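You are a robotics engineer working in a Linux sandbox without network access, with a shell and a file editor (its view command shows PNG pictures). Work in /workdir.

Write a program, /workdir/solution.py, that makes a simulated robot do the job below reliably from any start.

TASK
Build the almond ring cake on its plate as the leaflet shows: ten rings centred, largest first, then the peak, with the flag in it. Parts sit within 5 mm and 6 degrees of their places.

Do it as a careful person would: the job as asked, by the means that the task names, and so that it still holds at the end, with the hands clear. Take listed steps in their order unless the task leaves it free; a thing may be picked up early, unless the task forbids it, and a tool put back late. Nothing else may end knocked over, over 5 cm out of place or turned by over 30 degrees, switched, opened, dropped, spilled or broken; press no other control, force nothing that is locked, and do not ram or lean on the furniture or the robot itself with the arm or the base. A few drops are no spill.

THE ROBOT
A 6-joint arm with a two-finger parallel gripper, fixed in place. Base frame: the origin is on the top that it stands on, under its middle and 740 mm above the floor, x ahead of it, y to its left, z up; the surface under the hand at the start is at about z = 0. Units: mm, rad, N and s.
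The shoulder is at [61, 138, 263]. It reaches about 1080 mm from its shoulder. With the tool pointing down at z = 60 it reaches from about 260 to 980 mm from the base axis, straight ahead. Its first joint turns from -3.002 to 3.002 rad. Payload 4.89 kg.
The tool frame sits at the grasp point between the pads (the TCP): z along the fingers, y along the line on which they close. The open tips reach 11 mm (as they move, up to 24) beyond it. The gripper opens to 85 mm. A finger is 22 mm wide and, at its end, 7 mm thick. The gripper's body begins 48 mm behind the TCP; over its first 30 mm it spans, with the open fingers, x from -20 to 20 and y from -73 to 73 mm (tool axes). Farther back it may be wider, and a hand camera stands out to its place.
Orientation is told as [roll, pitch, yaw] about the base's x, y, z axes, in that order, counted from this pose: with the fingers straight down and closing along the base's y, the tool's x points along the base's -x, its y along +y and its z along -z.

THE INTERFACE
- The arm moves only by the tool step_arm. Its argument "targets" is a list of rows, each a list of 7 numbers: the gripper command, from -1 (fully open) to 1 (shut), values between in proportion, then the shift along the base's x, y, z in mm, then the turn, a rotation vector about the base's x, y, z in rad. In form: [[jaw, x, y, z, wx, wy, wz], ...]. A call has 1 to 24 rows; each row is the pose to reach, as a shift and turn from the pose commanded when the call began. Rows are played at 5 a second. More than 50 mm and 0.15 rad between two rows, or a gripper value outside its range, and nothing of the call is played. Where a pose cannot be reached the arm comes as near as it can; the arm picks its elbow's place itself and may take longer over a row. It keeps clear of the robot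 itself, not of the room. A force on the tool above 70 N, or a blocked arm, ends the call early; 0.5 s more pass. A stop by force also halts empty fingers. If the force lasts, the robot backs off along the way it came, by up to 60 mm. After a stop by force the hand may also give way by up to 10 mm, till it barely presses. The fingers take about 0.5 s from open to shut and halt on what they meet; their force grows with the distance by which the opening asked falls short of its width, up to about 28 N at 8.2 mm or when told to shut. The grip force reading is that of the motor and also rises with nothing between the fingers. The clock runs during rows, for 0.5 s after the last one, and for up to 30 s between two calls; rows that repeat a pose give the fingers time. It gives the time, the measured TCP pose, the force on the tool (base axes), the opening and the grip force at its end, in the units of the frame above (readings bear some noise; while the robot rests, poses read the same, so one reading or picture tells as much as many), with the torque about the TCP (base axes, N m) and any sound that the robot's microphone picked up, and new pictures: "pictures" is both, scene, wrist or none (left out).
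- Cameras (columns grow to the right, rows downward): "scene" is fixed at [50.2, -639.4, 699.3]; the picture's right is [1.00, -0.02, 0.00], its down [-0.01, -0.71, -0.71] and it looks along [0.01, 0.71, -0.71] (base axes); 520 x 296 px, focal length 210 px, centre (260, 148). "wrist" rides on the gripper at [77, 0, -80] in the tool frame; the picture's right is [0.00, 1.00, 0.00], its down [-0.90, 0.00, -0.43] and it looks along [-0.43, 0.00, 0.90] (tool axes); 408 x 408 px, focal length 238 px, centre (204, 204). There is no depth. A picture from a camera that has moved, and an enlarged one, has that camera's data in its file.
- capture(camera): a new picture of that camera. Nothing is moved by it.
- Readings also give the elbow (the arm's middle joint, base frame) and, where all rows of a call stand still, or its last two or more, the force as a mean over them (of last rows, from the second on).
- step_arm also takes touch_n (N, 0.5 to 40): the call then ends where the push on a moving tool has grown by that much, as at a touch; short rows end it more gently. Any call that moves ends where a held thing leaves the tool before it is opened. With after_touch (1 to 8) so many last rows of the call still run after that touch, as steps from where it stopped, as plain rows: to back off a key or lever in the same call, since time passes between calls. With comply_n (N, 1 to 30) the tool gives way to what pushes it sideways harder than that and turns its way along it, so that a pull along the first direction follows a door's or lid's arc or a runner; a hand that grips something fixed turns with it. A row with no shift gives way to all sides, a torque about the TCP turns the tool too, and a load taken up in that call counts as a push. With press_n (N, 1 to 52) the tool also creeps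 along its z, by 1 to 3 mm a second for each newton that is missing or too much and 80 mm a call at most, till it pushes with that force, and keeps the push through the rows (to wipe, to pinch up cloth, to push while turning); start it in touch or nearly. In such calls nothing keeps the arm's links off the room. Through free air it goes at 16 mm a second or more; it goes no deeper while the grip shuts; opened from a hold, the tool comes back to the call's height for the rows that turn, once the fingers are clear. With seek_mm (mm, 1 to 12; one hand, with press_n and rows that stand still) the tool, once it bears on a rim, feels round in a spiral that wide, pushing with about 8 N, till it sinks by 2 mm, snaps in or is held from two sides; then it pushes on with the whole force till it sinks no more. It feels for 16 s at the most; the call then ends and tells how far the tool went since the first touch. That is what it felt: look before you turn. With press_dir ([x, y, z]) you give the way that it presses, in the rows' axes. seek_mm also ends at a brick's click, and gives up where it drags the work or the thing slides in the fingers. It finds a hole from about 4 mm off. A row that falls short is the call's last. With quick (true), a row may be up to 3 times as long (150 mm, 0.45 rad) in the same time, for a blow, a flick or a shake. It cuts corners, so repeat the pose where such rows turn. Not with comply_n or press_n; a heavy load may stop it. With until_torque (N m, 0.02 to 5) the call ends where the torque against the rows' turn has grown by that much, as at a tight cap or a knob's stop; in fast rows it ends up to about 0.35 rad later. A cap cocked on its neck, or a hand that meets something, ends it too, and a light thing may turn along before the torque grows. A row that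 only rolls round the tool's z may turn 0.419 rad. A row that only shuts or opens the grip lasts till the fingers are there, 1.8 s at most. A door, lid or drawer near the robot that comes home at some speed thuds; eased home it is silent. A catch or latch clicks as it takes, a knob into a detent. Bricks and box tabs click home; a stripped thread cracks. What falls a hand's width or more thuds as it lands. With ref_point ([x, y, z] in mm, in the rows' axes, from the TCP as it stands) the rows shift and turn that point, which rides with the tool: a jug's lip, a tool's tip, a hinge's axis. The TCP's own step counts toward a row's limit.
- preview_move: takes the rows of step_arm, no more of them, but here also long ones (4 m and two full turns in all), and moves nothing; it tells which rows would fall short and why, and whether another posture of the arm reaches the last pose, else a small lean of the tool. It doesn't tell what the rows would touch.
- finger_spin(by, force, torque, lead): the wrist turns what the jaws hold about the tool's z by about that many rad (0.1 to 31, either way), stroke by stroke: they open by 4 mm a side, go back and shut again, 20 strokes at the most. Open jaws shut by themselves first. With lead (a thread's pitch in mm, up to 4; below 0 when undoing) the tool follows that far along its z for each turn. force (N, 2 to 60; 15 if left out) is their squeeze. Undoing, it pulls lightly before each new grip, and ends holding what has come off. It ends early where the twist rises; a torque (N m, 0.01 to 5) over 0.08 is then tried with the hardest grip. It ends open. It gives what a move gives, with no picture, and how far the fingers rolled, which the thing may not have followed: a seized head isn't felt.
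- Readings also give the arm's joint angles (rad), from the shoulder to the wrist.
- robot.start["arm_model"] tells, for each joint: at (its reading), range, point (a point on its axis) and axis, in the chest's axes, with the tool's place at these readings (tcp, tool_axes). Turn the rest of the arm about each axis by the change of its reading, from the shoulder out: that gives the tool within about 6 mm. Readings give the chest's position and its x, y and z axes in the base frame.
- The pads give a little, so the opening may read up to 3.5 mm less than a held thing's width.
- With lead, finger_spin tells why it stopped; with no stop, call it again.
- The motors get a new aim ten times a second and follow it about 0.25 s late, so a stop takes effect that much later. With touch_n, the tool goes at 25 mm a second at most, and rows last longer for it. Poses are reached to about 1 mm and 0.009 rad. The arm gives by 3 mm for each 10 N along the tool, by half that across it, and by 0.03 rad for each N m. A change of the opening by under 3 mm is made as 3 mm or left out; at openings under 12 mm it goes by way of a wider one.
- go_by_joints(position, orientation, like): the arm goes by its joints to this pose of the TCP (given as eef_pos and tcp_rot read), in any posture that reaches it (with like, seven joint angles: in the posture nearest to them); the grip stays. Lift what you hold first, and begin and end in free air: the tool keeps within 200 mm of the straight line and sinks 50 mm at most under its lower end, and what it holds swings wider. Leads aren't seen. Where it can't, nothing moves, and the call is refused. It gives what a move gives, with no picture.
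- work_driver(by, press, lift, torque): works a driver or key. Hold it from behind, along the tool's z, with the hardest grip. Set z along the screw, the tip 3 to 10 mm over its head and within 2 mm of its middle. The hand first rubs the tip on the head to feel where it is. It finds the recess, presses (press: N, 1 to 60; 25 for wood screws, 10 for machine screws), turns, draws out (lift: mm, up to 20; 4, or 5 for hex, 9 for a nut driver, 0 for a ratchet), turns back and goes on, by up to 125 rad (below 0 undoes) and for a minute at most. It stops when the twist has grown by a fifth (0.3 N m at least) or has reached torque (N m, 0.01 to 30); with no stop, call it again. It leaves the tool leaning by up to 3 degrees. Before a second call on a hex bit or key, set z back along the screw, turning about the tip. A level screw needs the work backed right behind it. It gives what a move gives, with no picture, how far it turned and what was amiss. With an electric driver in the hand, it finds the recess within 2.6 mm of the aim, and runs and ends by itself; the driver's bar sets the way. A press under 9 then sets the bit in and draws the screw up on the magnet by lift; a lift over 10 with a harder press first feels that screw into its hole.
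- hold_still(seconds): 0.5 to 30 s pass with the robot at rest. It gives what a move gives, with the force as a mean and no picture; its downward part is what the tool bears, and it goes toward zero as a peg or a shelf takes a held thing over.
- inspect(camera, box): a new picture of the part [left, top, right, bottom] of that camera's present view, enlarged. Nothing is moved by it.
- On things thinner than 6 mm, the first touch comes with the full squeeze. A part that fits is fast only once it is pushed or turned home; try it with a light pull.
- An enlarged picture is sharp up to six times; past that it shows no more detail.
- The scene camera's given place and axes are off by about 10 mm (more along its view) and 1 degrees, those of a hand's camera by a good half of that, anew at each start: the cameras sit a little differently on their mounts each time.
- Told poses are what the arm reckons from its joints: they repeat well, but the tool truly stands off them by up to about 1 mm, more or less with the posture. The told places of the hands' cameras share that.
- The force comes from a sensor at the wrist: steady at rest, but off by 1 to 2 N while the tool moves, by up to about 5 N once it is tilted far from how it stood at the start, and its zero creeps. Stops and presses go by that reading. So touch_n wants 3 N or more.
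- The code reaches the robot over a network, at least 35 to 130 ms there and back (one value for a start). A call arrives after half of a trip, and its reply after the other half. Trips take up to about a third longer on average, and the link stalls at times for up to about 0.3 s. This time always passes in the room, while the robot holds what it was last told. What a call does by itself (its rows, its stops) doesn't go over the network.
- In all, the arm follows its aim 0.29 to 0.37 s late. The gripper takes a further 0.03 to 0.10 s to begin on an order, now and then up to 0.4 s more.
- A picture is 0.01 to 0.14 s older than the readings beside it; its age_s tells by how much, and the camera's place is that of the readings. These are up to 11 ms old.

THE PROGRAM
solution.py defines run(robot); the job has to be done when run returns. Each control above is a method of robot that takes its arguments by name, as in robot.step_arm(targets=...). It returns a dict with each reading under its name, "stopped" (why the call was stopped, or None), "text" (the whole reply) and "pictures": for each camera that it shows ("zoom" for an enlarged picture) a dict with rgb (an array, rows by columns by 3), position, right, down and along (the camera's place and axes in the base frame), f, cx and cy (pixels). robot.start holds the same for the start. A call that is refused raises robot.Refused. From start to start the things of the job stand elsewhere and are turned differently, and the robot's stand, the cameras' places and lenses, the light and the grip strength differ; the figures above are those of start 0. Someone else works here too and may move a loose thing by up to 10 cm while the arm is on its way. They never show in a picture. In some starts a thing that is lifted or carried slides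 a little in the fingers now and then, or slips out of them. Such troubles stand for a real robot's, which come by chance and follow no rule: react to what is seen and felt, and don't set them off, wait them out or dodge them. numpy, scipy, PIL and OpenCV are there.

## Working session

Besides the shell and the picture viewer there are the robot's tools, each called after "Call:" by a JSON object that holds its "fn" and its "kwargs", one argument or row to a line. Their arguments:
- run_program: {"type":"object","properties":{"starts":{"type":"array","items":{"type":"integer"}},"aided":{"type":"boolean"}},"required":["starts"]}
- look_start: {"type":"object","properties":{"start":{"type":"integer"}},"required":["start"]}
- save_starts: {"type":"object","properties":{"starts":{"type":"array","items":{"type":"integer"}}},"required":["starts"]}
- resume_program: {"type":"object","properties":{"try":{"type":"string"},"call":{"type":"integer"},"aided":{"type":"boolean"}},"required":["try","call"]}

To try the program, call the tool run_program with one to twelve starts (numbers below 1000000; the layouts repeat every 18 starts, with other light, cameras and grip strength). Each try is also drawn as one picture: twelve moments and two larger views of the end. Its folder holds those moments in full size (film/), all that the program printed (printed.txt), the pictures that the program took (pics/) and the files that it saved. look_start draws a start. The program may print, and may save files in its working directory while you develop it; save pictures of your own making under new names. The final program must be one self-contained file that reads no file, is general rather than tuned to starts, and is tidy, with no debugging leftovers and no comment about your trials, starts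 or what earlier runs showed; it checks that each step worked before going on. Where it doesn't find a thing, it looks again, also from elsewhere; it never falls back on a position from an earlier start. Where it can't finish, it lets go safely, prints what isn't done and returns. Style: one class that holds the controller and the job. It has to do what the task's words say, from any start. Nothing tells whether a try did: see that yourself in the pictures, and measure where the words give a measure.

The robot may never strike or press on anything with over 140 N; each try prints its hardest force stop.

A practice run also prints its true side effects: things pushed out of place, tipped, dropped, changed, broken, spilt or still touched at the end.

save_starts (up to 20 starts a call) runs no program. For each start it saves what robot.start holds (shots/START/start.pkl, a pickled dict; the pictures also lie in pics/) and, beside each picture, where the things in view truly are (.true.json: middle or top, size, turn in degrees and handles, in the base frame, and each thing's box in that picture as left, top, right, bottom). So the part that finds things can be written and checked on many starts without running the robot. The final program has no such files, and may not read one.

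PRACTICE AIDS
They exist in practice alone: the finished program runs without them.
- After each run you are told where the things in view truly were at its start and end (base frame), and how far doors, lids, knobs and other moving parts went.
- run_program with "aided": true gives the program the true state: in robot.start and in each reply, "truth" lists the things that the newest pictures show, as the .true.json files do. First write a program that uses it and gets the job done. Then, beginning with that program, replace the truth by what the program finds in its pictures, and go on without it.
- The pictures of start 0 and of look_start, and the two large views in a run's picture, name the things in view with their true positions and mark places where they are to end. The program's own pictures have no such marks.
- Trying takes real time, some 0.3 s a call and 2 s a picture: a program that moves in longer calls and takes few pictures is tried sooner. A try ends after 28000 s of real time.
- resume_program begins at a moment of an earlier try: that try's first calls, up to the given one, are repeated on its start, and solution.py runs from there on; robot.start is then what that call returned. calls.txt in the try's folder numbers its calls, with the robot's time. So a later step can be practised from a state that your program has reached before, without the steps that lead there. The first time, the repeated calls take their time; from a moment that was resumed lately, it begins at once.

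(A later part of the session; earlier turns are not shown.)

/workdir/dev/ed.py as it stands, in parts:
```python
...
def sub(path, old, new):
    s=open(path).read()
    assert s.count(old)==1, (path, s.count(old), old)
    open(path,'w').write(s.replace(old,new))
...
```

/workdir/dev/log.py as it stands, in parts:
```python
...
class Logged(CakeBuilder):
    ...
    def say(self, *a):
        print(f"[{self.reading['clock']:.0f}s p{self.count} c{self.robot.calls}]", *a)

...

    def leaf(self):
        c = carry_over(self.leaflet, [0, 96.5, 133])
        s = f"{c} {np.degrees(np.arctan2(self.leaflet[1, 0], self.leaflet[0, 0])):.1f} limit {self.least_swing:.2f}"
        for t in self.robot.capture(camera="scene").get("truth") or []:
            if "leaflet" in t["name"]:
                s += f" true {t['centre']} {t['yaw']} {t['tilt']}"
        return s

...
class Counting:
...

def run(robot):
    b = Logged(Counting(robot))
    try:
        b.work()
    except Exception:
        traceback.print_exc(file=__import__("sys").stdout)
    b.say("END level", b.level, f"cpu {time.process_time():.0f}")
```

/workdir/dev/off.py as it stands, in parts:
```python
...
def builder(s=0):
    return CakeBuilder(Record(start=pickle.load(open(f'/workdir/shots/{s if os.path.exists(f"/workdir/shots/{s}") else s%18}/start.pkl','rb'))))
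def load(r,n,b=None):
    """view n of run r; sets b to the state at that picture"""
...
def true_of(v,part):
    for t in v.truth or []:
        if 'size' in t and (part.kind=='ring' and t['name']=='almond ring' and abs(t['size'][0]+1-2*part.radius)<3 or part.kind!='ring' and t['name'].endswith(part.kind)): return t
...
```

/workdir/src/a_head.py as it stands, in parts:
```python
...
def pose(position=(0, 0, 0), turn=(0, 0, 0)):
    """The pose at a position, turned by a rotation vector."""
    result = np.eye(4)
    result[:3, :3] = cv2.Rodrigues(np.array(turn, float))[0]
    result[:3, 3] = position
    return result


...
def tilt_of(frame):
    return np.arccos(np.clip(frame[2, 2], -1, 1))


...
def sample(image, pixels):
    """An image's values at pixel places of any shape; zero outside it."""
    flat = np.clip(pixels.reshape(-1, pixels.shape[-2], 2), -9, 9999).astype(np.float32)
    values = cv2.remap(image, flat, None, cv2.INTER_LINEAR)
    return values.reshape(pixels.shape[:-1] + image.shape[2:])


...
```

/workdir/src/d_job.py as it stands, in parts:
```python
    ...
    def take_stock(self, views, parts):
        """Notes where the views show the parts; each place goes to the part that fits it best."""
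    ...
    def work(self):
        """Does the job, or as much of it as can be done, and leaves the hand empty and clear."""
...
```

```bash
cd /workdir; python - <<'E'
exec(open('dev/ed.py').read())
sub(A,'''    flat = np.clip(pixels''','''    if not pixels.size:
        return np.zeros(pixels.shape[:-1] + image.shape[2:], np.float32)
    flat = np.clip(pixels''')
s=open(L).read()
i=s.index('def run(robot):')
s=s[:i]+'''STATE = None


def run(robot):
    b = Logged(Counting(robot))
    if STATE:
        import base64
        b.restore(pickle.loads(base64.b64decode(STATE)))
    try:
        b.work()
    except Exception:
        traceback.print_exc(file=__import__("sys").stdout)
    b.say("END level", b.level, f"cpu {time.process_time():.0f}")
    b.verdict()
'''
s=s.replace('''    def leaf(self):''','''    KEEP = ("opening mount hand_in_camera gains leaflet leaflet_home least_swing level tries cake_in_doubt hold snags first_places count").split()

    def advance(self):
        state = {k: getattr(self, k) for k in self.KEEP}
        state.update(poses=[p.pose for p in [self.plate] + self.parts], held=self.held and self.held.name, calls=self.robot.calls)
        pickle.dump(state, open(f"s{self.robot.calls:04d}.pkl", "wb"))
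        super().advance()

    def restore(self, state):
        for k in self.KEEP:
            if k in state:
                setattr(self, k, state[k])
        for p, frame in zip([self.plate] + self.parts, state["poses"]):
            p.pose = frame
        self.held = next((p for p in self.parts if p.name == state["held"]), None)
        self.robot.calls = state["calls"]
        self.survey = lambda: None

    def verdict(self):
        truth = self.robot.capture(camera="scene").get("truth")
        if not truth:
            return
        self.truth = truth
        plate = self.true_of(self.plate)
        out = []
        for p in self.parts:
            t = self.true_of(p)
            if t is None:
                out.append("?")
                continue
            c = np.array(t["centre"]) - np.array(plate["centre"])
            if p.kind == "flag":
                c[:2] -= 14.35 * np.array([np.cos(np.radians(t["yaw"])), np.sin(np.radians(t["yaw"]))])
            out.append(f"{np.hypot(*c[:2]):.0f}/{c[2] - 15 - p.seat - {'ring': 8, 'peak': 12.5, 'flag': 6.75}[p.kind]:.0f}/{t['tilt']}")
        print("TRUE off/z/tilt", " ".join(out))

    def leaf(self):''')
open(L,'w').write(s)
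E
cat > dev/mk.sh <<'E'
#!/bin/bash
# mk.sh [final | RUN CALL]
cd /workdir
cat src/a_head.py > solution.py; printf '\n\n' >> solution.py; cat src/b_arm.py >> solution.py; printf '\n' >> solution.py; cat src/c_eye.py src/d_job.py >> solution.py
[ "$1" = final ] || cat dev/log.py >> solution.py
if [ -n "$2" ]; then echo "STATE = '$(base64 -w0 runs/$1/s$(printf %04d $2).pkl)'" >> solution.py; fi
python -c "import ast;ast.parse(open('solution.py').read())"
E
cat > dev/p.sh <<'E'
#!/bin/bash
# brief log of a run
cd /workdir; for d in runs/$(printf %03d $((10#$1)))_*; do echo "== $d"; cut -c1-${W:-175} $d/printed.txt | grep -v "${2:-squeeze\|hold same\|  grip \|  lower left [-0-1]\.[0-9] F [^s]*$}"; done
E
chmod +x dev/p.sh; dev/mk.sh
python - <<'E'
exec(open('/workdir/dev/off.py').read())
b=builder(13); vs=[load(21,n,b)[1] for n in range(13,20)]
t=time.time(); b.take_stock(vs,b.parts); print(time.time()-t)
for p in b.parts: print(p.name,None if p.pose is None else (p.pose[:3,3],round(np.degrees(tilt_of(p.pose)))),end='; ')
E
```

```text
5.386068105697632
140 mm ring (array([ 359.5, -384.9,    6. ]), 1); 130 mm ring (array([969.1, 153. ,   8.7]), 1); 120 mm ring (array([ 285.7, -229.9,    7.2]), 2); 110 mm ring (array([ 579.5, -226.8,    6.7]), 2); 100 mm ring (array([807.4,  37.5,   7.7]), 2); 90 mm ring (array([787.9, 331.8,   6.8]), 2); 80 mm ring (array([774.2, 173.6,   7.4]), 4); 70 mm ring (array([ 436.9, -260.6,    6.6]), 5); 60 mm ring (array([369.9, -99.1,   6.7]), 12); 50 mm ring (array([713.5,  99.1,   6.1]), 13); peak (array([709.5, 252.5,   3.8]), 6); flag (array([922.4, 300.3,   8.5]), 95); 
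```

Call:
{"fn": "run_program", "kwargs": {
  "starts": [13],
  "aided": true
}}

```text
start 13: the simulator could not run this start; take another
```

```bash
cd /workdir; dev/p.sh 22 | head -90
```

```text
== runs/022_start13
[48s p12 c27] shift leaflet 126 [344.1 160.  133. ] 50.0 limit -0.67 true [337.0, 158.0, 133.0] 51.0 0
[96s p16 c47] shifted [425.2 256.5 133. ] 50.0 limit -3.14 true [419.0, 253.0, 133.0] 50.0 0
[108s p19 c53] survey 9s mount [-0.6 -1.6  0.1] [-2.3  2.8 -6.5] plate [547.5  11.9  15. ] t0.0 err[-0.5 -0.1  0. ] T0 leaflet [422.5 258.7   0. ] missing []
[120s p21 c57] look 140 mm ring n1 share 0.88/384 [ 360.  -384.3   15.8] t0.4 err[-0.  -0.3 -0.2] T0 seat-off 
[134s p23 c66]   hold SLID n19 share 0.69/90 [ 471.8 -148.1   38.1] t2.3 err[-0.2 -0.1 -1.9] T6 | believed 2.3 err[-0.3  0.5 -1.7] T6 F 4.6
[155s p27 c77] look 140 mm ring n1 share 0.89/576 [546.8  11.5  38.5] t0.1 err[-0.2 -0.5  0.5] T0 seat-off [-0.6 -0.4  0.5]
[164s p29 c81] look 130 mm ring n1 share 0.85/384 [969.1 152.7  15.2] t0.2 err[ 0.1 -0.3 -0.8] T0 seat-off 
[180s p31 c90]   hold SLID n19 share 0.86/85 [709.9  65.7  43.3] t1.8 err[-1.1 -0.3  0.3] T4 | believed 1.8 err[-0.4 -0.3  0.6] T4 F 5.0
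[186s p32 c93]   lower left -0.0 F [-0.1, 0.0, -0.3] 
[200s p35 c101] look 130 mm ring n1 share 0.92/439 [547.6  12.4  53.8] t0.2 err[-0.4 -0.6 -0.2] T0 seat-off [ 0.1  0.4 -0.2]
[212s p37 c106] look 120 mm ring n1 share 0.87/384 [ 286.3 -229.7   15.3] t0.2 err[ 0.3  0.3 -0.7] T0 seat-off 
[223s p39 c113]   hold SLID n1 share 0.91/75 [ 423.8 -101.2   47.8] t0.3 err[-0.2 -0.2  0.8] T0 | believed 0.3 err[0.1 0.2 0.9] T0 F 7.4
[244s p43 c124] look 120 mm ring n1 share 0.93/382 [548.1  11.6  69.9] t0.5 err[ 0.1 -0.4 -0.1] T0 seat-off [ 0.6 -0.3 -0.1]
[254s p45 c129] look 110 mm ring n1 share 0.87/384 [ 579.  -226.8   15.2] t0.3 err[ 0.   0.2 -0.8] T0 seat-off 
[259s p46 c132]   lower left -0.0 F [-0.5, -0.4, 0.8] 
[290s p51 c151] look 110 mm ring n1 share 0.95/337 [547.8  11.1  86. ] t0.3 err[-0.2  0.1  0. ] T0 seat-off [ 0.3 -0.9  0. ]
[297s p53 c155] look 100 mm ring n1 share 0.85/384 [806.5  37.7  15.4] t0.5 err[-0.5  0.7 -0.6] T0 seat-off 
[302s p54 c158]   lower left -0.0 F [0.0, -0.1, 0.3] 
[310s p55 c164]   hold SLID n1 share 0.94/117 [704.4  27.5  43.6] t1.0 err[-0.6 -0.5  0.6] T2 | believed 1.0 err[-1.  -0.3  0.8] T2 F 4.5
[330s p59 c175] look 100 mm ring n1 share 0.98/291 [547.6  12.2 102.1] t0.6 err[-0.4 -0.8  0.1] T0 seat-off [0.1 0.3 0.1]
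[337s p61 c179] look 90 mm ring n1 share 0.85/384 [787.3 330.9  15.2] t0.5 err[-0.7 -0.1 -0.8] T0 seat-off 
[352s p63 c188]   hold SLID n1 share 0.88/110 [638.2 133.1  47.7] t0.6 err[-0.8  0.1 -0.3] T0 | believed 0.6 err[-0.9  0.4 -0.2] T0 F 5.1
[371s p67 c199] look 90 mm ring n1 share 0.98/275 [547.9  11.9 118.2] t0.6 err[-0.1 -0.1  0.2] T0 seat-off [ 0.4 -0.   0.2]
[378s p69 c203] look 80 mm ring n1 share 0.85/288 [773.9 173.2  15.4] t0.7 err[-0.1  0.2 -0.6] T0 seat-off 
[412s p75 c223] look 80 mm ring n1 share 0.91/194 [548.2  12.3 134.2] t2.2 err[ 0.2 -0.7  0.2] T0 seat-off [0.4 0.4 0.2]
[422s p77 c228] look 70 mm ring n1 share 0.83/288 [ 436.8 -260.    15.5] t1.1 err[-0.2 -0.  -0.5] T0 seat-off 
[427s p78 c231]   lower left -0.2 F [-0.1, 0.1, 0.4] 
[436s p80 c237]   hold SLID n1 share 0.91/57 [549.7  11.3 171.7] t2.1 err[ 1.7 -0.7 -0.3] T1 | believed 2.1 err[ 1.6 -0.3 -0.2] T1 F 4.4
[441s p81 c240]   lower left -0.1 F [-0.4, -0.1, -0.1] 
[455s p84 c248] look 70 mm ring n1 share 0.99/146 [545.8  11.7 149.9] t5.4 err[ 0.8 -0.3 -0.1] T0 seat-off [-2.4 -0.1 -0.1]
[461s p85 c251]   lower left -0.1 F [-0.1, 0.6, 0.3] 
[485s p90 c267] look 70 mm ring n1 share 0.93/152 [547.   11.6 149.8] t0.5 err[-0.  -0.4 -0.2] T0 seat-off [-0.5 -0.2 -0.3]
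[496s p92 c272] look 60 mm ring n1 share 0.80/287 [370.3 -98.8  15.4] t1.0 err[-0.7  0.2 -0.6] T0 seat-off 
[501s p93 c275]   lower left -0.6 F [-0.6, 0.1, 0.2] 
[512s p95 c282]   lower left -0.0 F [-0.2, 0.7, -0.2] 
[526s p98 c290] look 60 mm ring n1 share 0.91/151 [548.3  11.3 166. ] t6.7 err[0.3 0.3 0. ] T0 seat-off [-0.1 -1.   0.1]
[534s p99 c293]   lower left -0.0 F [-0.5, 0.8, 0.9] 
[539s p100 c298]   hold SLID n1 share 0.84/55 [549.4  11.6 196. ] t3.5 err[ 2.4  0.6 -1. ] T0 | believed 3.5 err[ 2.2  0.9 -0.6] T0 F 5.1
[542s p101 c300]   hold SLID n19 share 0.86/44 [550.9  10.7 185.2] t1.0 err[ 4.9 -1.3 -3.8] T4 | believed 1.0 err[ 5.1 -1.  -3.9] T4 F 5.2
[546s p102 c303]   lower left -0.2 F [-0.1, 0.3, 0.0] 
[560s p105 c311] look 60 mm ring n1 share 0.99/145 [543.7  11.9 166.2] t11.1 err[ 1.7 -1.1  0.2] T0 seat-off [-5.3  0.1  0.4]
[567s p106 c314]   lower left -0.5 F [-0.6, 0.7, 0.7] 
[570s p107 c317]   hold SLID n19 share 0.80/33 [547.2  10.7 194.5] t8.7 err[ 5.2 -1.3 -3.5] T0 | believed 8.7 err[ 5.2 -1.3 -3.2] T0 F 4.4
[589s p111 c328] look 60 mm ring n1 share 0.97/146 [544.   12.4 166. ] t9.8 err[ 1.  -0.6  0. ] T0 seat-off [-4.9  0.5  0.1]
[595s p112 c331]   lower left -0.2 F [-0.7, 0.7, 0.4] 
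[603s p114 c337]   lower left -0.4 F [-0.3, 0.1, -0.2] 
[617s p117 c345] look 60 mm ring n26 share 0.89/105 [553.5  19.1 150.8] t4.8 err[-0.5  0.1  0.8] T0 seat-off [  5.1   5.3 -11.3]
[625s p118 c348]   lower left -0.2 F [-0.9, -0.1, 0.8] 
[636s p118 c356]   LOST 60 mm ring [552.9, 21.5, 188.4] stopped in row 3: the held thing left the tool; the commanded pose is now the measured one None 52.4
Trying again: the 60 mm ring slipped out of the fingers.
[650s p121 c363] look 60 mm ring n19 share 0.37/202 [718.  101.8  12.1] t11.9 err[ 159.    89.8 -136.9] T0 seat-off [   4.8    4.9 -150. ]
[650s p121 c363]   close look FAILED 60 mm ring
[666s p125 c371] look 60 mm ring n13 share 0.40/25 [517.9  40.   35.5] t3.0 err[ -41.1   28.  -113.5] T0 seat-off 
[666s p125 c371]   close look FAILED 60 mm ring
[712s p136 c394] look 60 mm ring n11 share 0.31/144 [718.1 104.3   5. ] t14.9 err[ 159.1   92.3 -144. ] T0 seat-off 
[712s p136 c394]   close look FAILED 60 mm ring
[712s p136 c394]   close look FAILED 60 mm ring
[756s p145 c415] look 60 mm ring n17 share 0.43/187 [452.1  91.1  18.7] t19.7 err[-106.9   79.1 -130.3] T0 seat-off 
[756s p145 c415]   close look FAILED 60 mm ring
[797s p154 c435] look 60 mm ring n18 share 0.67/109 [451.4  92.9  22.4] t29.4 err[-107.6   80.9 -126.6] T0 seat-off 
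[819s p158 c444] inspect 8 -> 8 0.58/149 0.47/59 0.39/67 0.63/68 0.65/71 0.62/77 0.57/84 0.68/238
[819s p158 c444]    offs 0.7 0.5 0.9 0.8 0.3 0.4 0.6 0.5
[828s p160 c448] look 60 mm ring n17 share 0.66/108 [451.7  92.4  23.5] t29.9 err[-107.3   80.4 -125.5] T0 seat-off 
```

```bash
cd /workdir; ls; cat src/a_head.py src/b_arm.py
```

```text
dev
pics
runs
shots
solution.py
src
src_v0
src_v1
start0
"""Builds the almond ring cake: ten rings on the plate, largest first, then the peak and the flag.

All parts are found with the hand camera by fitting their outlines to the pictures. The camera's
mount is calibrated on the plate's blue line. Poses are 4 x 4 matrices; units are mm, rad and N.
"""
import itertools
from types import SimpleNamespace as Record

import cv2
import numpy as np
from scipy import ndimage
from scipy.spatial.transform import Rotation

UP = np.array([0.0, 0.0, 1.0])
TOOL_DOWN = np.diag([-1.0, 1.0, -1.0, 1.0])
FULLY_OPEN, FINGER_WIDTH = 85.0, 22.0
CAMERA_AT = np.array([77.0, 0.0, -80.0])
CLEAR_SIGHT = np.array([-0.18, 0.0, 0.984])     # middle of the view that the fingers leave free
SIGHT_UPRIGHT = 0.18                            # the pitch at which that view goes straight down
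SHOULDER_OUT, SHOULDER_RADIUS = 158.0, 60.0     # the ball that swings round with the first joint
BAKED, RED, BLUE = range(3)                     # colour channels

# Round parts have their origin in the middle of their underside; profiles are (radius, height).
BOARD_TOP = 8.0
PLATE_RADIUS, PLATE_TOP, PLATE_LINE = 95.0, 30.0, 87.4
RING_RADII = range(70, 20, -5)
RING_WALL, RING_HEIGHT = 17.0, 16.0
RING_PROFILE = np.array([(-17, 0), (-17.2, 8.5), (-15.2, 13.4), (-11, 16), (-6, 16), (-2.2, 13.5),
                         (0, 9), (-0.2, 0)])
PEAK_PROFILE = np.array([(18.9, 0), (19, 10), (17.4, 15.3), (14.8, 19.8), (9.2, 23.8), (4, 25)])
PEAK_RADIUS, PEAK_HEIGHT, PEAK_BORE = 19, 25.0, 2.6

# The flag has its origin in its bead, z up the pole and x along the cloth.
BEAD_RADIUS, BEAD_HALF, POLE_RADIUS, PIN_END, POLE_END = 6.5, 7.0, 2.0, -26.5, 40.0
CLOTH_X, CLOTH_Z = (2.0, 12.0, 16.3, 35.2), (14.5, 24.3, 28.6, 38.5)
CLOTH_MIDDLE = np.array([19.0, 0.0, 26.5])
HOLDER_RADIUS, HOLDER_TOP = 10.0, 28.0

# The leaflet has its origin in the middle of its foot edge, x to the reader's right, y behind it.
LEAFLET_HALF, LEAFLET_LENGTH, LEAFLET_DEPTH = 210.0, 307.0, 197.0
LEAFLET_SLOPE = np.array([0.0, np.sin(np.pi / 6), np.cos(np.pi / 6)])
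LEAFLET_DRAWINGS = {25: (-160, -80), 45: (0, 80, 160), 58: (-160, -80), 115: range(-160, 161, 80),
                    145: range(-160, 161, 80), 232: (-80, 0, 80, 160)}   # way up the sheet: xs
LEAFLET_GUTTER = 40.0                           # from a drawing's middle to blank paper

# Viewpoints: (heading, distance from the arm, yaw) over the work top; (distance, yaw, lean, side).
AHEAD = ((0.5, 480, 1.4), (0.45, 800, 0.0), (0.0, 800, 0.0), (0.15, 480, 2.5))
TO_THE_RIGHT = ((-0.4, 450, 1.4), (-0.55, 620, 0.0), (-1.1, 430, 0.0))
CALIBRATION = ((0, 230, 2.2, 0, 0), (0, 200, 1.1, -0.45, 0), (0, 380, 0.3, 0, 0), (0, 200, 0, 0.3, 0.45),
               (120, 280, 0, 0, 0), (-120, 280, 0, 0, 0), (0, 200, -0.8, -0.3, -0.3), (0, 230, -1.9, 0, 0))
ALL_SIDES = ((0, 0, 0.8), (0, 0.6, 0), (0, 0, -0.8), (0, -0.7, 0))

# How far a fit may go from its start: shifts, turns, and the squash between the pads.
ANYHOW = (30, 30, 10, 0.3, 0.3, 0.5, 0)
FLAT = (30, 30, 20, 0.02, 0.02, 0.5, 0)
LEVEL = (30, 30, 2, 0.02, 0.02, 0.5, 0)
PINCHED_CAKE = (4, 0.6, 4, 0.02, 0.2, 0.03, 0.015)
PINCHED_FLAG = (4, 0.6, 4, 0.1, 0.2, 0.1, 0)
LIKELY, SURE, CERTAIN = 0.4, 0.6, 0.8           # shares of an outline that the pictures bear out
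SAFE_HEIGHT, HOVER, LIFT = 460.0, 40.0, 32.0
APPROACH, LET_GO = 22.0, 2.5                    # heights over its seat: a part is checked, then let go
TOUCH = 4.0
GENTLE = (4.2, 6.8)                             # a grip that holds a baked part and leaves no dent
TILTS = (0.0, 0.2, -0.2, 0.4, -0.4, 0.55, -0.55, 0.7, -0.7)


def unit(v):
    return v / (np.linalg.norm(v, axis=-1, keepdims=True) + 1e-12)


def wrap(angle):
    return (angle + np.pi) % (2 * np.pi) - np.pi


def pose(position=(0, 0, 0), turn=(0, 0, 0)):
    """The pose at a position, turned by a rotation vector."""
    result = np.eye(4)
    result[:3, :3] = cv2.Rodrigues(np.array(turn, float))[0]
    result[:3, 3] = position
    return result


def spin(yaw=0.0, pitch=0.0, roll=0.0):
    return pose(turn=(0, 0, yaw)) @ pose(turn=(0, pitch, 0)) @ pose(turn=(roll, 0, 0))


def carry_over(frame, points):
    """Points of a frame, told in the frame's parent."""
    return np.asarray(points, float) @ frame[:3, :3].T + frame[:3, 3]


def local(frame, points):
    return (np.asarray(points, float) - frame[:3, 3]) @ frame[:3, :3]


def tilt_of(frame):
    return np.arccos(np.clip(frame[2, 2], -1, 1))


def righted(frame):
    """The frame after the least turn about its origin that sets its z upright."""
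    result = pose(turn=unit(np.cross(frame[:3, 2], UP)) * tilt_of(frame)) @ frame
    result[:3, 3] = frame[:3, 3]
    return result


def spokes(count):
    angles = np.linspace(0, 2 * np.pi, count, endpoint=False)
    return np.stack([np.cos(angles), np.sin(angles), np.zeros(count)], 1)


def grid(xs, ys, zs):
    return np.array(list(itertools.product(xs, ys, zs)), float)


def balls(centres, radius):
    return np.column_stack([centres, np.full(len(centres), radius)])


def tip_reach(opening):
    """How far the finger tips reach beyond the TCP; they swing forward as they close."""
    return np.sqrt(57.0 ** 2 - (opening / 2 - 6) ** 2) - 32.8


def make_part(kind, radius, seat=0.0):
    """A part with its height over the plate, its profile and the balls (x, y, z, radius) in it."""
    profile = None
    if kind == "ring":
        profile = RING_PROFILE + (radius, 0)
        body = balls(spokes(int(radius * 0.7)) * (radius - 8.5) + 8 * UP, 8.5)
    elif kind == "peak":
        profile = PEAK_PROFILE
        body = np.vstack([balls(spokes(10) * 11 + 8 * UP, 8), balls([15 * UP], 10)])
    elif kind == "flag":
        body = np.vstack([balls(grid([0], [0], np.linspace(-24, 38, 16)), 2), balls([0 * UP], 6.5),
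                          balls(grid(np.linspace(4, 33, 8), [0], np.linspace(15.5, 37.5, 6)), 1)])
    else:
        profile, body = np.array([(radius, -PLATE_TOP), (radius, 0)]), None
    name = f"{2 * radius} mm ring" if kind == "ring" else kind
    return Record(kind=kind, name=name, radius=radius, seat=seat, profile=profile, body=body,
                  pose=None)


def round_outline(part, eye):
    """The silhouette of a ring or the peak: points and outward normals, in the part's frame."""
    radial = spokes(96 if part.radius > 40 else 72)
    slope = np.arctan2(part.profile[:, 0] - (radial @ eye)[:, None], eye[2] - part.profile[:, 1])
    sides = [(slope.argmax(1), 1)] + [(slope.argmin(1), -1)] * (part.kind == "ring")
    points, normals = [], []
    for corner, sign in sides:
        angle = slope[np.arange(len(radial)), corner][:, None]
        points.append(radial * part.profile[corner, :1] + UP * part.profile[corner, 1:])
        normals.append(sign * (radial * np.cos(angle) + UP * np.sin(angle)))
    points, normals = np.vstack(points), np.vstack(normals)
    sight = unit(points - eye)
    depths = np.linspace(-45, 45, 46)[:, None]
    probes = (points + 0.7 * normals)[:, None] + sight[:, None] * depths
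    hidden = (round_distance(part, probes, exact=True) < 0).any(1)
    points, normals = points[~hidden], normals[~hidden]
    if part.kind == "peak" and unit(eye)[2] > 0.96:
        points = np.vstack([points, spokes(32) * PEAK_BORE + 23.5 * UP])
        normals = np.vstack([normals, -spokes(32)])
    return points, normals, np.full(len(points), BAKED)


def round_distance(part, points, exact=False):
    """Distance of points from a round part, below zero inside; without exact, corners are square."""
    radius, height = np.hypot(points[..., 0], points[..., 1]), points[..., 2]
    outer, inner = part.radius, part.radius - RING_WALL if part.kind == "ring" else -part.radius
    if exact and part.kind == "ring":
        outer = np.interp(height, part.profile[:3:-1, 1], part.profile[:3:-1, 0])
        inner = np.interp(height, part.profile[:4, 1], part.profile[:4, 0])
    elif exact:
        outer = np.interp(height, part.profile[:, 1], part.profile[:, 0])
    across = np.maximum(radius - outer, inner - radius)
    along = np.maximum(height - part.profile[:, 1].max(), part.profile[:, 1].min() - height)
    outside = np.hypot(np.maximum(across, 0), np.maximum(along, 0))
    return outside + np.minimum(np.maximum(across, along), 0)


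def edge_normals(points, tangents, outward, eye):
    normals = unit(np.cross(tangents, points - eye))
    return normals * np.sign((normals * outward).sum(-1, keepdims=True))


def plate_outline(eye):
    """The middle of the plate's broad blue line."""
    radial = spokes(180)
    points = radial * PLATE_LINE
    return points, edge_normals(points, np.cross(UP, radial), radial, eye), np.full(180, BLUE)


def flag_outline(eye):
    """The sides and ends of pin, bead and pole, and the borders of the cloth's red fields."""
    side = unit(np.cross(UP, eye))
    pieces = []
    for radius, low, high in ((POLE_RADIUS, PIN_END + 4, -BEAD_HALF - 2),
                              (BEAD_RADIUS, 1 - BEAD_HALF, BEAD_HALF - 1),
                              (POLE_RADIUS, BEAD_HALF + 2, POLE_END - 1)):
        for sign in (-1, 1):
            points = np.outer(np.linspace(low, high, 10), UP) + sign * radius * side
            pieces.append((points, UP, sign * side, BAKED))
    pieces.append((PIN_END * UP + np.outer([-0.4, 0, 0.4], side), side, -UP, BAKED))
    across = np.array([1.0, 0.0, 0.0])
    for (x0, x1), (z0, z1) in itertools.product(np.reshape(CLOTH_X, (2, 2)), np.reshape(CLOTH_Z, (2, 2))):
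        xs, zs = np.arange(x0 + 2, x1 - 1, 2.5), np.linspace(z0 + 1.5, z1 - 1.5, 4)
        pieces += [(grid(xs, [0], [z0]), across, -UP, RED), (grid(xs, [0], [z1]), across, UP, RED),
                   (grid([x1], [0], zs), UP, across, RED)]
        if x0 > POLE_RADIUS:
            pieces.append((grid([x0], [0], zs), UP, -across, RED))
    points = np.vstack([piece[0] for piece in pieces])
    normals = np.vstack([edge_normals(*piece[:3], eye) for piece in pieces])
    channels = np.concatenate([np.full(len(piece[0]), piece[3]) for piece in pieces])
    probes = points[:, None] + unit(points - eye)[:, None] * np.linspace(-30, 30, 41)[:, None]
    hidden = ((np.hypot(probes[..., 0], probes[..., 1]) < BEAD_RADIUS - 0.5)
              & (abs(probes[..., 2]) < BEAD_HALF + 0.5)).any(1)
    if abs(unit(eye - 26 * UP)[1]) < 0.2:
        hidden |= channels == RED
    return points[~hidden], normals[~hidden], channels[~hidden]


def outline(part, eye):
    if part.kind == "plate":
        return plate_outline(eye)
    return flag_outline(eye) if part.kind == "flag" else round_outline(part, eye)


def camera_pose(picture):
    axes = np.stack([picture["right"], picture["down"], picture["along"]], 1)
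    return pose(picture["position"], Rotation.from_matrix(axes).as_rotvec())


def white_balance(picture):
    """Gains that bring the brightest things in a picture to the same light grey at every start."""
    colours = picture["rgb"].reshape(-1, 3).astype(np.float32)
    colours = colours[colours.max(1) < 250]
    return 225 / colours[colours.min(1) >= np.percentile(colours.min(1), 97)].mean(0)


def sample(image, pixels):
    """An image's values at pixel places of any shape; zero outside it."""
    if not pixels.size:
        return np.zeros(pixels.shape[:-1] + image.shape[2:], np.float32)
    flat = np.clip(pixels.reshape(-1, pixels.shape[-2], 2), -9, 9999).astype(np.float32)
    values = cv2.remap(image, flat, None, cv2.INTER_LINEAR)
    return values.reshape(pixels.shape[:-1] + image.shape[2:])


def pinch(frame, tilt, width, depth):
    """The tool pose that closes along the frame's y on its origin, the tips depth below that.

    The tool leans by tilt about the closing line; the origin stays well within the pads.
    """
    side, slope = (1 if tilt >= 0 else -1), np.tan(abs(tilt)) + 1e-9
    down, inward = np.array([-np.sin(tilt), 0, np.cos(tilt)]), side * np.array([np.cos(tilt), 0, np.sin(tilt)])
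    corner = np.array([-side * FINGER_WIDTH / 2, 0, tip_reach(width)])
    span = (-depth * slope, min(depth / slope, FINGER_WIDTH / np.cos(tilt) - depth * slope))
    return frame @ spin(0, tilt) @ TOOL_DOWN @ pose(depth * down - corner - np.mean(span) * inward)


def hand_boxes(opening):
    """Point sets in the tool frame whose hulls cover the fingers and their links."""
    gap, tip = opening / 2, tip_reach(opening)
    finger = [grid((-12, 12), (gap - 0.8, gap + 8), (tip + 0.5, tip - 40)),
              np.vstack([grid((-10, 10), (gap, gap + 13), [tip - 8]),
                         grid((-15, 15), (gap - 2, gap + 18), (tip - 36, tip - 60))]),
              np.vstack([grid((-19, 19), (gap - 2, gap + 34), [tip - 45]),
                         grid((-19, 19), (min(gap - 2, 22), 73), [-60])])]
    return finger + [box * (1, -1, 1) for box in finger] + [grid((-23, 23), (-35, 35), (-48, -62))]


def finger_balls(opening):
    gap, tip = opening / 2, tip_reach(opening)
    finger = np.vstack([balls(grid((-8, 0, 8), [gap + 3.5], tip - np.array([3.5, 10, 17])), 3.5),
                        balls(grid((-5, 5), [gap + 6], (tip - 25, tip - 35)), 6),
                        balls(grid([0], [gap + 13], [tip - 50]), 15)])
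    return np.vstack([finger, finger * (1, -1, 1, 1)])


def hand_balls(opening):
    """Balls in the tool frame that cover fingers, gripper and camera."""
    return np.vstack([finger_balls(opening), balls(grid([0], (-50, -17, 17, 50), [-62]), 25),
                      balls(grid([0], [0], (-100, -130, -160, -195)), 43),
                      balls([CAMERA_AT + (4, 0, -9)], 27), balls([(50, 0, -105)], 18)])


def part_distance(part, points, exact=False):
    """Distance of points (base frame) from a part."""
    points = local(part.pose, points)
    if part.kind != "flag":
        return round_distance(part, points, exact)
    x, y, z = np.moveaxis(points, -1, 0)

    def beyond(value, low, high):
        return np.maximum(np.maximum(low - value, value - high), 0)

    radius = np.hypot(x, y)
    pole = np.hypot(radius, beyond(z, PIN_END + 2, POLE_END - 2)) - POLE_RADIUS
    bead = np.hypot(np.maximum(radius - 4, 0), beyond(z, 2.5 - BEAD_HALF, BEAD_HALF - 2.5)) - 2.5
    cloth = np.sqrt(beyond(x, 0, CLOTH_X[-1]) ** 2 + y ** 2 + beyond(z, CLOTH_Z[0], CLOTH_Z[-1]) ** 2)
    return np.minimum(np.minimum(pole, bead), cloth - 0.5)


def leaflet_distance(leaflet, points):
    """Distance of points from the wedge that the leaflet and its stand fill."""
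    points = local(leaflet, points)
    section = points[..., 1:]
    corners = np.array([(0, 0), LEAFLET_LENGTH * LEAFLET_SLOPE[1:], (LEAFLET_DEPTH, 0)])
    nearest, inside = np.inf, True
    for first, second in zip(corners[:-1], corners[1:]):
        side, offset = second - first, section - first
        share = np.clip(offset @ side / (side @ side), 0, 1)
        nearest = np.minimum(nearest, np.linalg.norm(offset - share[..., None] * side, axis=-1))
        inside = inside & (side[0] * offset[..., 1] < side[1] * offset[..., 0])
    return np.hypot(np.where(inside, 0, nearest), np.maximum(abs(points[..., 0]) - LEAFLET_HALF, 0))


class CakeBuilder:
    """Drives the arm and the hand camera through the job. A step that fails raises RuntimeError."""

    def __init__(self, robot):
        self.robot = robot
        self.reading = robot.start
        self.arm = self.measure_arm(robot.start)
        self.opening = FULLY_OPEN               # as asked
        self.mount = np.eye(4)                  # the camera's true pose in its told one
        self.hand_in_camera = np.linalg.inv(camera_pose(robot.start["pictures"]["wrist"])) @ self.hand
        self.gains = white_balance(robot.start["pictures"]["wrist"])
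        self.leaflet = self.leaflet_home = None
        self.least_swing = min(robot.start["joint angles"][0] - 0.05, -0.35)    # till the leaflet is found
        self.plate = make_part("plate", PLATE_RADIUS)
        rings = [make_part("ring", radius, level * RING_HEIGHT) for level, radius in enumerate(RING_RADII)]
        self.peak = make_part("peak", PEAK_RADIUS, len(rings) * RING_HEIGHT)
        self.flag = make_part("flag", 45, self.peak.seat + PEAK_HEIGHT + BEAD_HALF)
        self.parts = rings + [self.peak, self.flag]
        self.level = 0                          # so many parts are in their places
        self.tries = 0                          # at the next part
        self.cake_in_doubt = False
        self.held = None
        self.hold = None                        # the held part's pose in the tool frame
        self.snags = np.zeros((0, 4))           # balls on other things in the fingers' way
        self.first_places = []

    # ------------------------------------------------------------------ the arm and the room

    @staticmethod
    def measure_arm(start):
        model = start["arm_model"]
        point, axis = np.array(model["point"], float), np.array(model["axis"], float)

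        def link(first, second):
            return np.linalg.norm(np.cross(point[second] - point[first], axis[1]))

        return Record(base=point[0] + start["chest position"], upper=link(1, 3), fore=link(3, 4),
                      upper_offset=(point[1] - point[0]) @ axis[1],
                      fore_offset=(point[3] - point[0]) @ axis[1],
                      offset=(point[5] - point[0]) @ axis[1],
                      wrist=abs((point[6] - point[5]) @ axis[5]),
                      hand=(np.array(model["tcp"]) - point[5]) @ axis[6],
                      limits=np.delete(np.array(model["range"], float), 2, axis=0))

    @property
    def hand(self):
        return pose(self.reading["eef_pos"]) @ spin(*self.reading["tcp_rot"][::-1]) @ TOOL_DOWN

    def posture(self, hands):
        """For an array of tool poses: wrist angles, whether the arm gets there, balls on its links."""
        arm = self.arm
        centre = hands[:, :3, 3] - arm.hand * hands[:, :3, 2] - arm.base
        spread = np.maximum(np.hypot(centre[:, 0], centre[:, 1]), arm.offset + 1)
        swing = np.arctan2(centre[:, 1], centre[:, 0]) - np.arcsin(arm.offset / spread)
        ahead = np.stack([np.cos(swing), np.sin(swing), 0 * swing], 1)
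        left = np.cross(UP, ahead)
        turn = np.stack([ahead, left, 0 * ahead + UP], 1) @ hands[:, :3, :3] @ TOOL_DOWN[:3, :3]
        pitch = np.arctan2(turn[:, 0, 2], turn[:, 2, 2])
        roll = np.arcsin(np.clip(-turn[:, 1, 2], -1, 1))
        twist = np.arctan2(turn[:, 1, 0], turn[:, 1, 1])
        out = np.sqrt(spread ** 2 - arm.offset ** 2) - arm.wrist * np.cos(pitch)
        high = centre[:, 2] + arm.wrist * np.sin(pitch)
        stretch = (out ** 2 + high ** 2 - arm.upper ** 2 - arm.fore ** 2) / (2 * arm.upper * arm.fore)
        bend = np.arccos(np.clip(stretch, -1, 1))
        lean = np.arctan2(out, high) - np.arctan2(arm.fore * np.sin(bend), arm.upper + arm.fore * np.cos(bend))
        joints = np.stack([swing, lean, bend, lean + bend - pitch, np.pi / 2 - roll, -twist], 1)
        able = ((joints > arm.limits[:, 0] + 0.12) & (joints < arm.limits[:, 1] - 0.12)).all(1)
        able &= (bend > 0.25) & (abs(roll) < 1.15) & (swing > self.least_swing)
        able &= (out > 90) & (np.hypot(out, high) > 180) & ((lean > -0.25) | (swing < 0.3))   # its own body
        elbow = arm.upper * (ahead * np.sin(lean)[:, None] + UP * np.cos(lean)[:, None])
        wrist = ahead * out[:, None] + UP * high[:, None]
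        links = [(left * arm.upper_offset, elbow + left * arm.upper_offset, 52, 16),
                 (elbow + left * 25, elbow + left * (arm.upper_offset + 10), 58, 5),
                 (elbow + left * arm.fore_offset, wrist + left * arm.fore_offset, 42, 16),
                 (wrist - left * 15, wrist + left * arm.offset, 43, 7),
                 (wrist + left * arm.offset + 0.1 * (wrist + left * arm.offset - centre), centre, 43, 5)]
        centres = np.concatenate([np.linspace(a, b, count, axis=1) for a, b, _, count in links], 1)
        radii = np.concatenate([np.full(count, radius) for _, _, radius, count in links])
        return Record(angles=np.stack([swing, pitch, roll, twist], 1), able=able,
                      centres=centres + arm.base, radii=radii)

    def swing_limit(self, leaflet, margin):
        """How far the first joint may turn to the right before the shoulder nears a leaflet."""
        swings = np.linspace(0, -np.pi, 180)
        shoulders = self.arm.base + SHOULDER_OUT * np.stack([-np.sin(swings), np.cos(swings), 0 * swings], 1)
        return swings[leaflet_distance(leaflet, shoulders) < SHOULDER_RADIUS + margin].max(initial=-np.pi)

    def note_leaflet(self, leaflet):
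        self.leaflet, self.least_swing = leaflet, self.swing_limit(leaflet, 3.0)

    def things(self, but=None):
        return [part for part in [self.plate] + self.parts
                if part.pose is not None and part is not self.held and part is not but]

    def distance_from_things(self, points, but=None):
        nearest = np.full(points.shape[:-1], np.inf)
        for part in self.things(but):
            nearest = np.minimum(nearest, part_distance(part, points))
        for snag in self.snags:
            nearest = np.minimum(nearest, np.linalg.norm(points - snag[:3], axis=-1) - snag[3])
        return nearest

    def clearance(self, hands, opening=None, at_work=False):
        """For tool poses: the room round arm, hand and load; minus infinity if out of reach.

        At work the fingers and the load are meant to be near things and count for the leaflet only.
        """
        hands = np.asarray(hands)
        opening = self.opening if opening is None else opening
        shape, close = hand_balls(opening), len(finger_balls(opening))
        if self.held is not None:
            load = np.column_stack([carry_over(self.hold, self.held.body[:, :3]), self.held.body[:, 3]])
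            shape, close = np.vstack([load, shape]), close + len(load)
        arm = self.posture(hands)
        centres = shape[:, :3] @ hands[:, :3, :3].transpose(0, 2, 1) + hands[:, None, :3, 3]
        centres, radii = np.concatenate([centres, arm.centres], 1), np.append(shape[:, 3], arm.radii)
        first = close if at_work else 0
        room = np.minimum(self.distance_from_things(centres[:, first:]), centres[:, first:, 2] - BOARD_TOP)
        room = (room - radii[first:]).min(1)
        if self.leaflet is not None:
            room = np.minimum(room, (leaflet_distance(self.leaflet, centres) - radii).min(1))
        return np.where(arm.able, room, -np.inf)

    # ------------------------------------------------------------------ moving

    def play(self, hands, touch=None):
        """Moves through tool poses; tells whether a touch ended the move."""
        hands = list(hands)
        extra = {} if touch is None else {"touch_n": touch}
        for first in range(0, len(hands), 24):
            now, jaw = self.hand, 1 - 2 * self.opening / FULLY_OPEN
            rows = [[jaw, *(hand[:3, 3] - now[:3, 3]),
                     *Rotation.from_matrix(hand[:3, :3] @ now[:3, :3].T).as_rotvec()]
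                    for hand in hands[first:first + 24]]
            self.reading = self.robot.step_arm(targets=np.array(rows).tolist(), **extra)
            if self.held is not None and not self.holding():
                self.lose()
            if self.reading["stopped"] and touch is None:
                raise RuntimeError(f"a move ended early ({self.reading['stopped']})")
            if self.reading["stopped"]:
                return True
            if np.linalg.norm((self.hand - hands[first:first + 24][-1])[:3, 3]) > 8:
                raise RuntimeError("the arm fell short of its goal")
        return False

    def line(self, start, goal, step):
        """Tool poses along a straight line, with the wrist's joints turning evenly."""
        first, last = self.posture(np.array([start, goal])).angles
        shift = goal[:3, 3] - start[:3, 3]
        count = int(np.ceil(max(np.linalg.norm(shift) / step, abs(last - first).sum() / 0.125, 1)))
        shares = np.arange(1, count + 1) / count
        hands = []
        for share in shares:
            swing, pitch, roll, twist = first + share * (last - first)
            hands.append(pose(start[:3, 3] + share * shift) @ spin(swing, pitch, roll) @ spin(twist) @ TOOL_DOWN)
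        return hands

    def move(self, goal, step=20.0, touch=None):
        return self.play(self.line(self.hand, goal, step) + [goal], touch)

    def rise(self, by, step=10.0):
        """Goes straight up, by as much of the way as the arm's reach allows."""
        heights = np.linspace(0, by, int(np.ceil(by / step)) + 1)[1:]
        hands = np.array([pose(height * UP) @ self.hand for height in heights])
        hands = list(hands[np.logical_and.accumulate(self.posture(hands).able | (heights <= 30))])
        self.play(hands + hands[-1:])

    def route(self, start, goal):
        """A clear way: up, across and down. A load is carried low, a free hand goes the short way."""
        ends = self.clearance([start, goal])
        low, end = start[2, 3], goal[2, 3]
        lifts = np.array([0, 20, 45, 80, 125, 180, 250, 330])
        loaded = self.held is not None
        step, margin = (28, 10) if loaded else (42, 20)

        def cost(heights):
            first, second = heights
            if loaded:
                return first + second + 2 * abs(first - second)
            across = np.linalg.norm(goal[:2, 3] - start[:2, 3])
            return first - low + abs(second - end) + np.hypot(across, first - second)

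        seconds = np.unique(np.append(low + lifts, end + lifts))
        for first, second in sorted(itertools.product(low + lifts, seconds), key=cost):
            corners = [start, pose((first - low) * UP) @ start, pose((second - end) * UP) @ goal, goal]
            way = []
            for a, b in zip(corners[:-1], corners[1:]):
                if not np.allclose(a, b):
                    way += self.line(a, b, 12)
            room = self.clearance(way + [goal])
            if room[np.isfinite(room).argmax():].min() > min(margin, ends[np.isfinite(ends)].min(initial=99) - 2):
                return [hand for a, b in zip(corners[:-1], corners[1:]) if not np.allclose(a, b)
                        for hand in self.line(a, b, step) + [b]] + [goal]
        return None

    def travel(self, goal):
        way = self.route(self.hand, goal)
        if way is None:
            raise RuntimeError("there is no clear way for the arm")
        self.play(way)

    def set_opening(self, opening, rows=2):
        self.opening = float(np.clip(opening, 0, FULLY_OPEN))
        row = [1 - 2 * self.opening / FULLY_OPEN] + [0.0] * 6
        self.reading = self.robot.step_arm(targets=[row] * rows)

    def holding(self):
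        return self.reading["gripper_force"] > 1.0 and self.reading["opening"] > self.opening + 0.3

    def lose(self):
        """Notes that the held part is gone, about under where it was."""
        part, self.held = self.held, None
        position = (self.hand @ self.hold)[:3, 3]
        part.pose = pose((position[0], position[1], BOARD_TOP))
        self.cake_in_doubt |= self.on_plate(part, part.radius + 30)
        raise RuntimeError(f"the {part.name} slipped out of the fingers")
```

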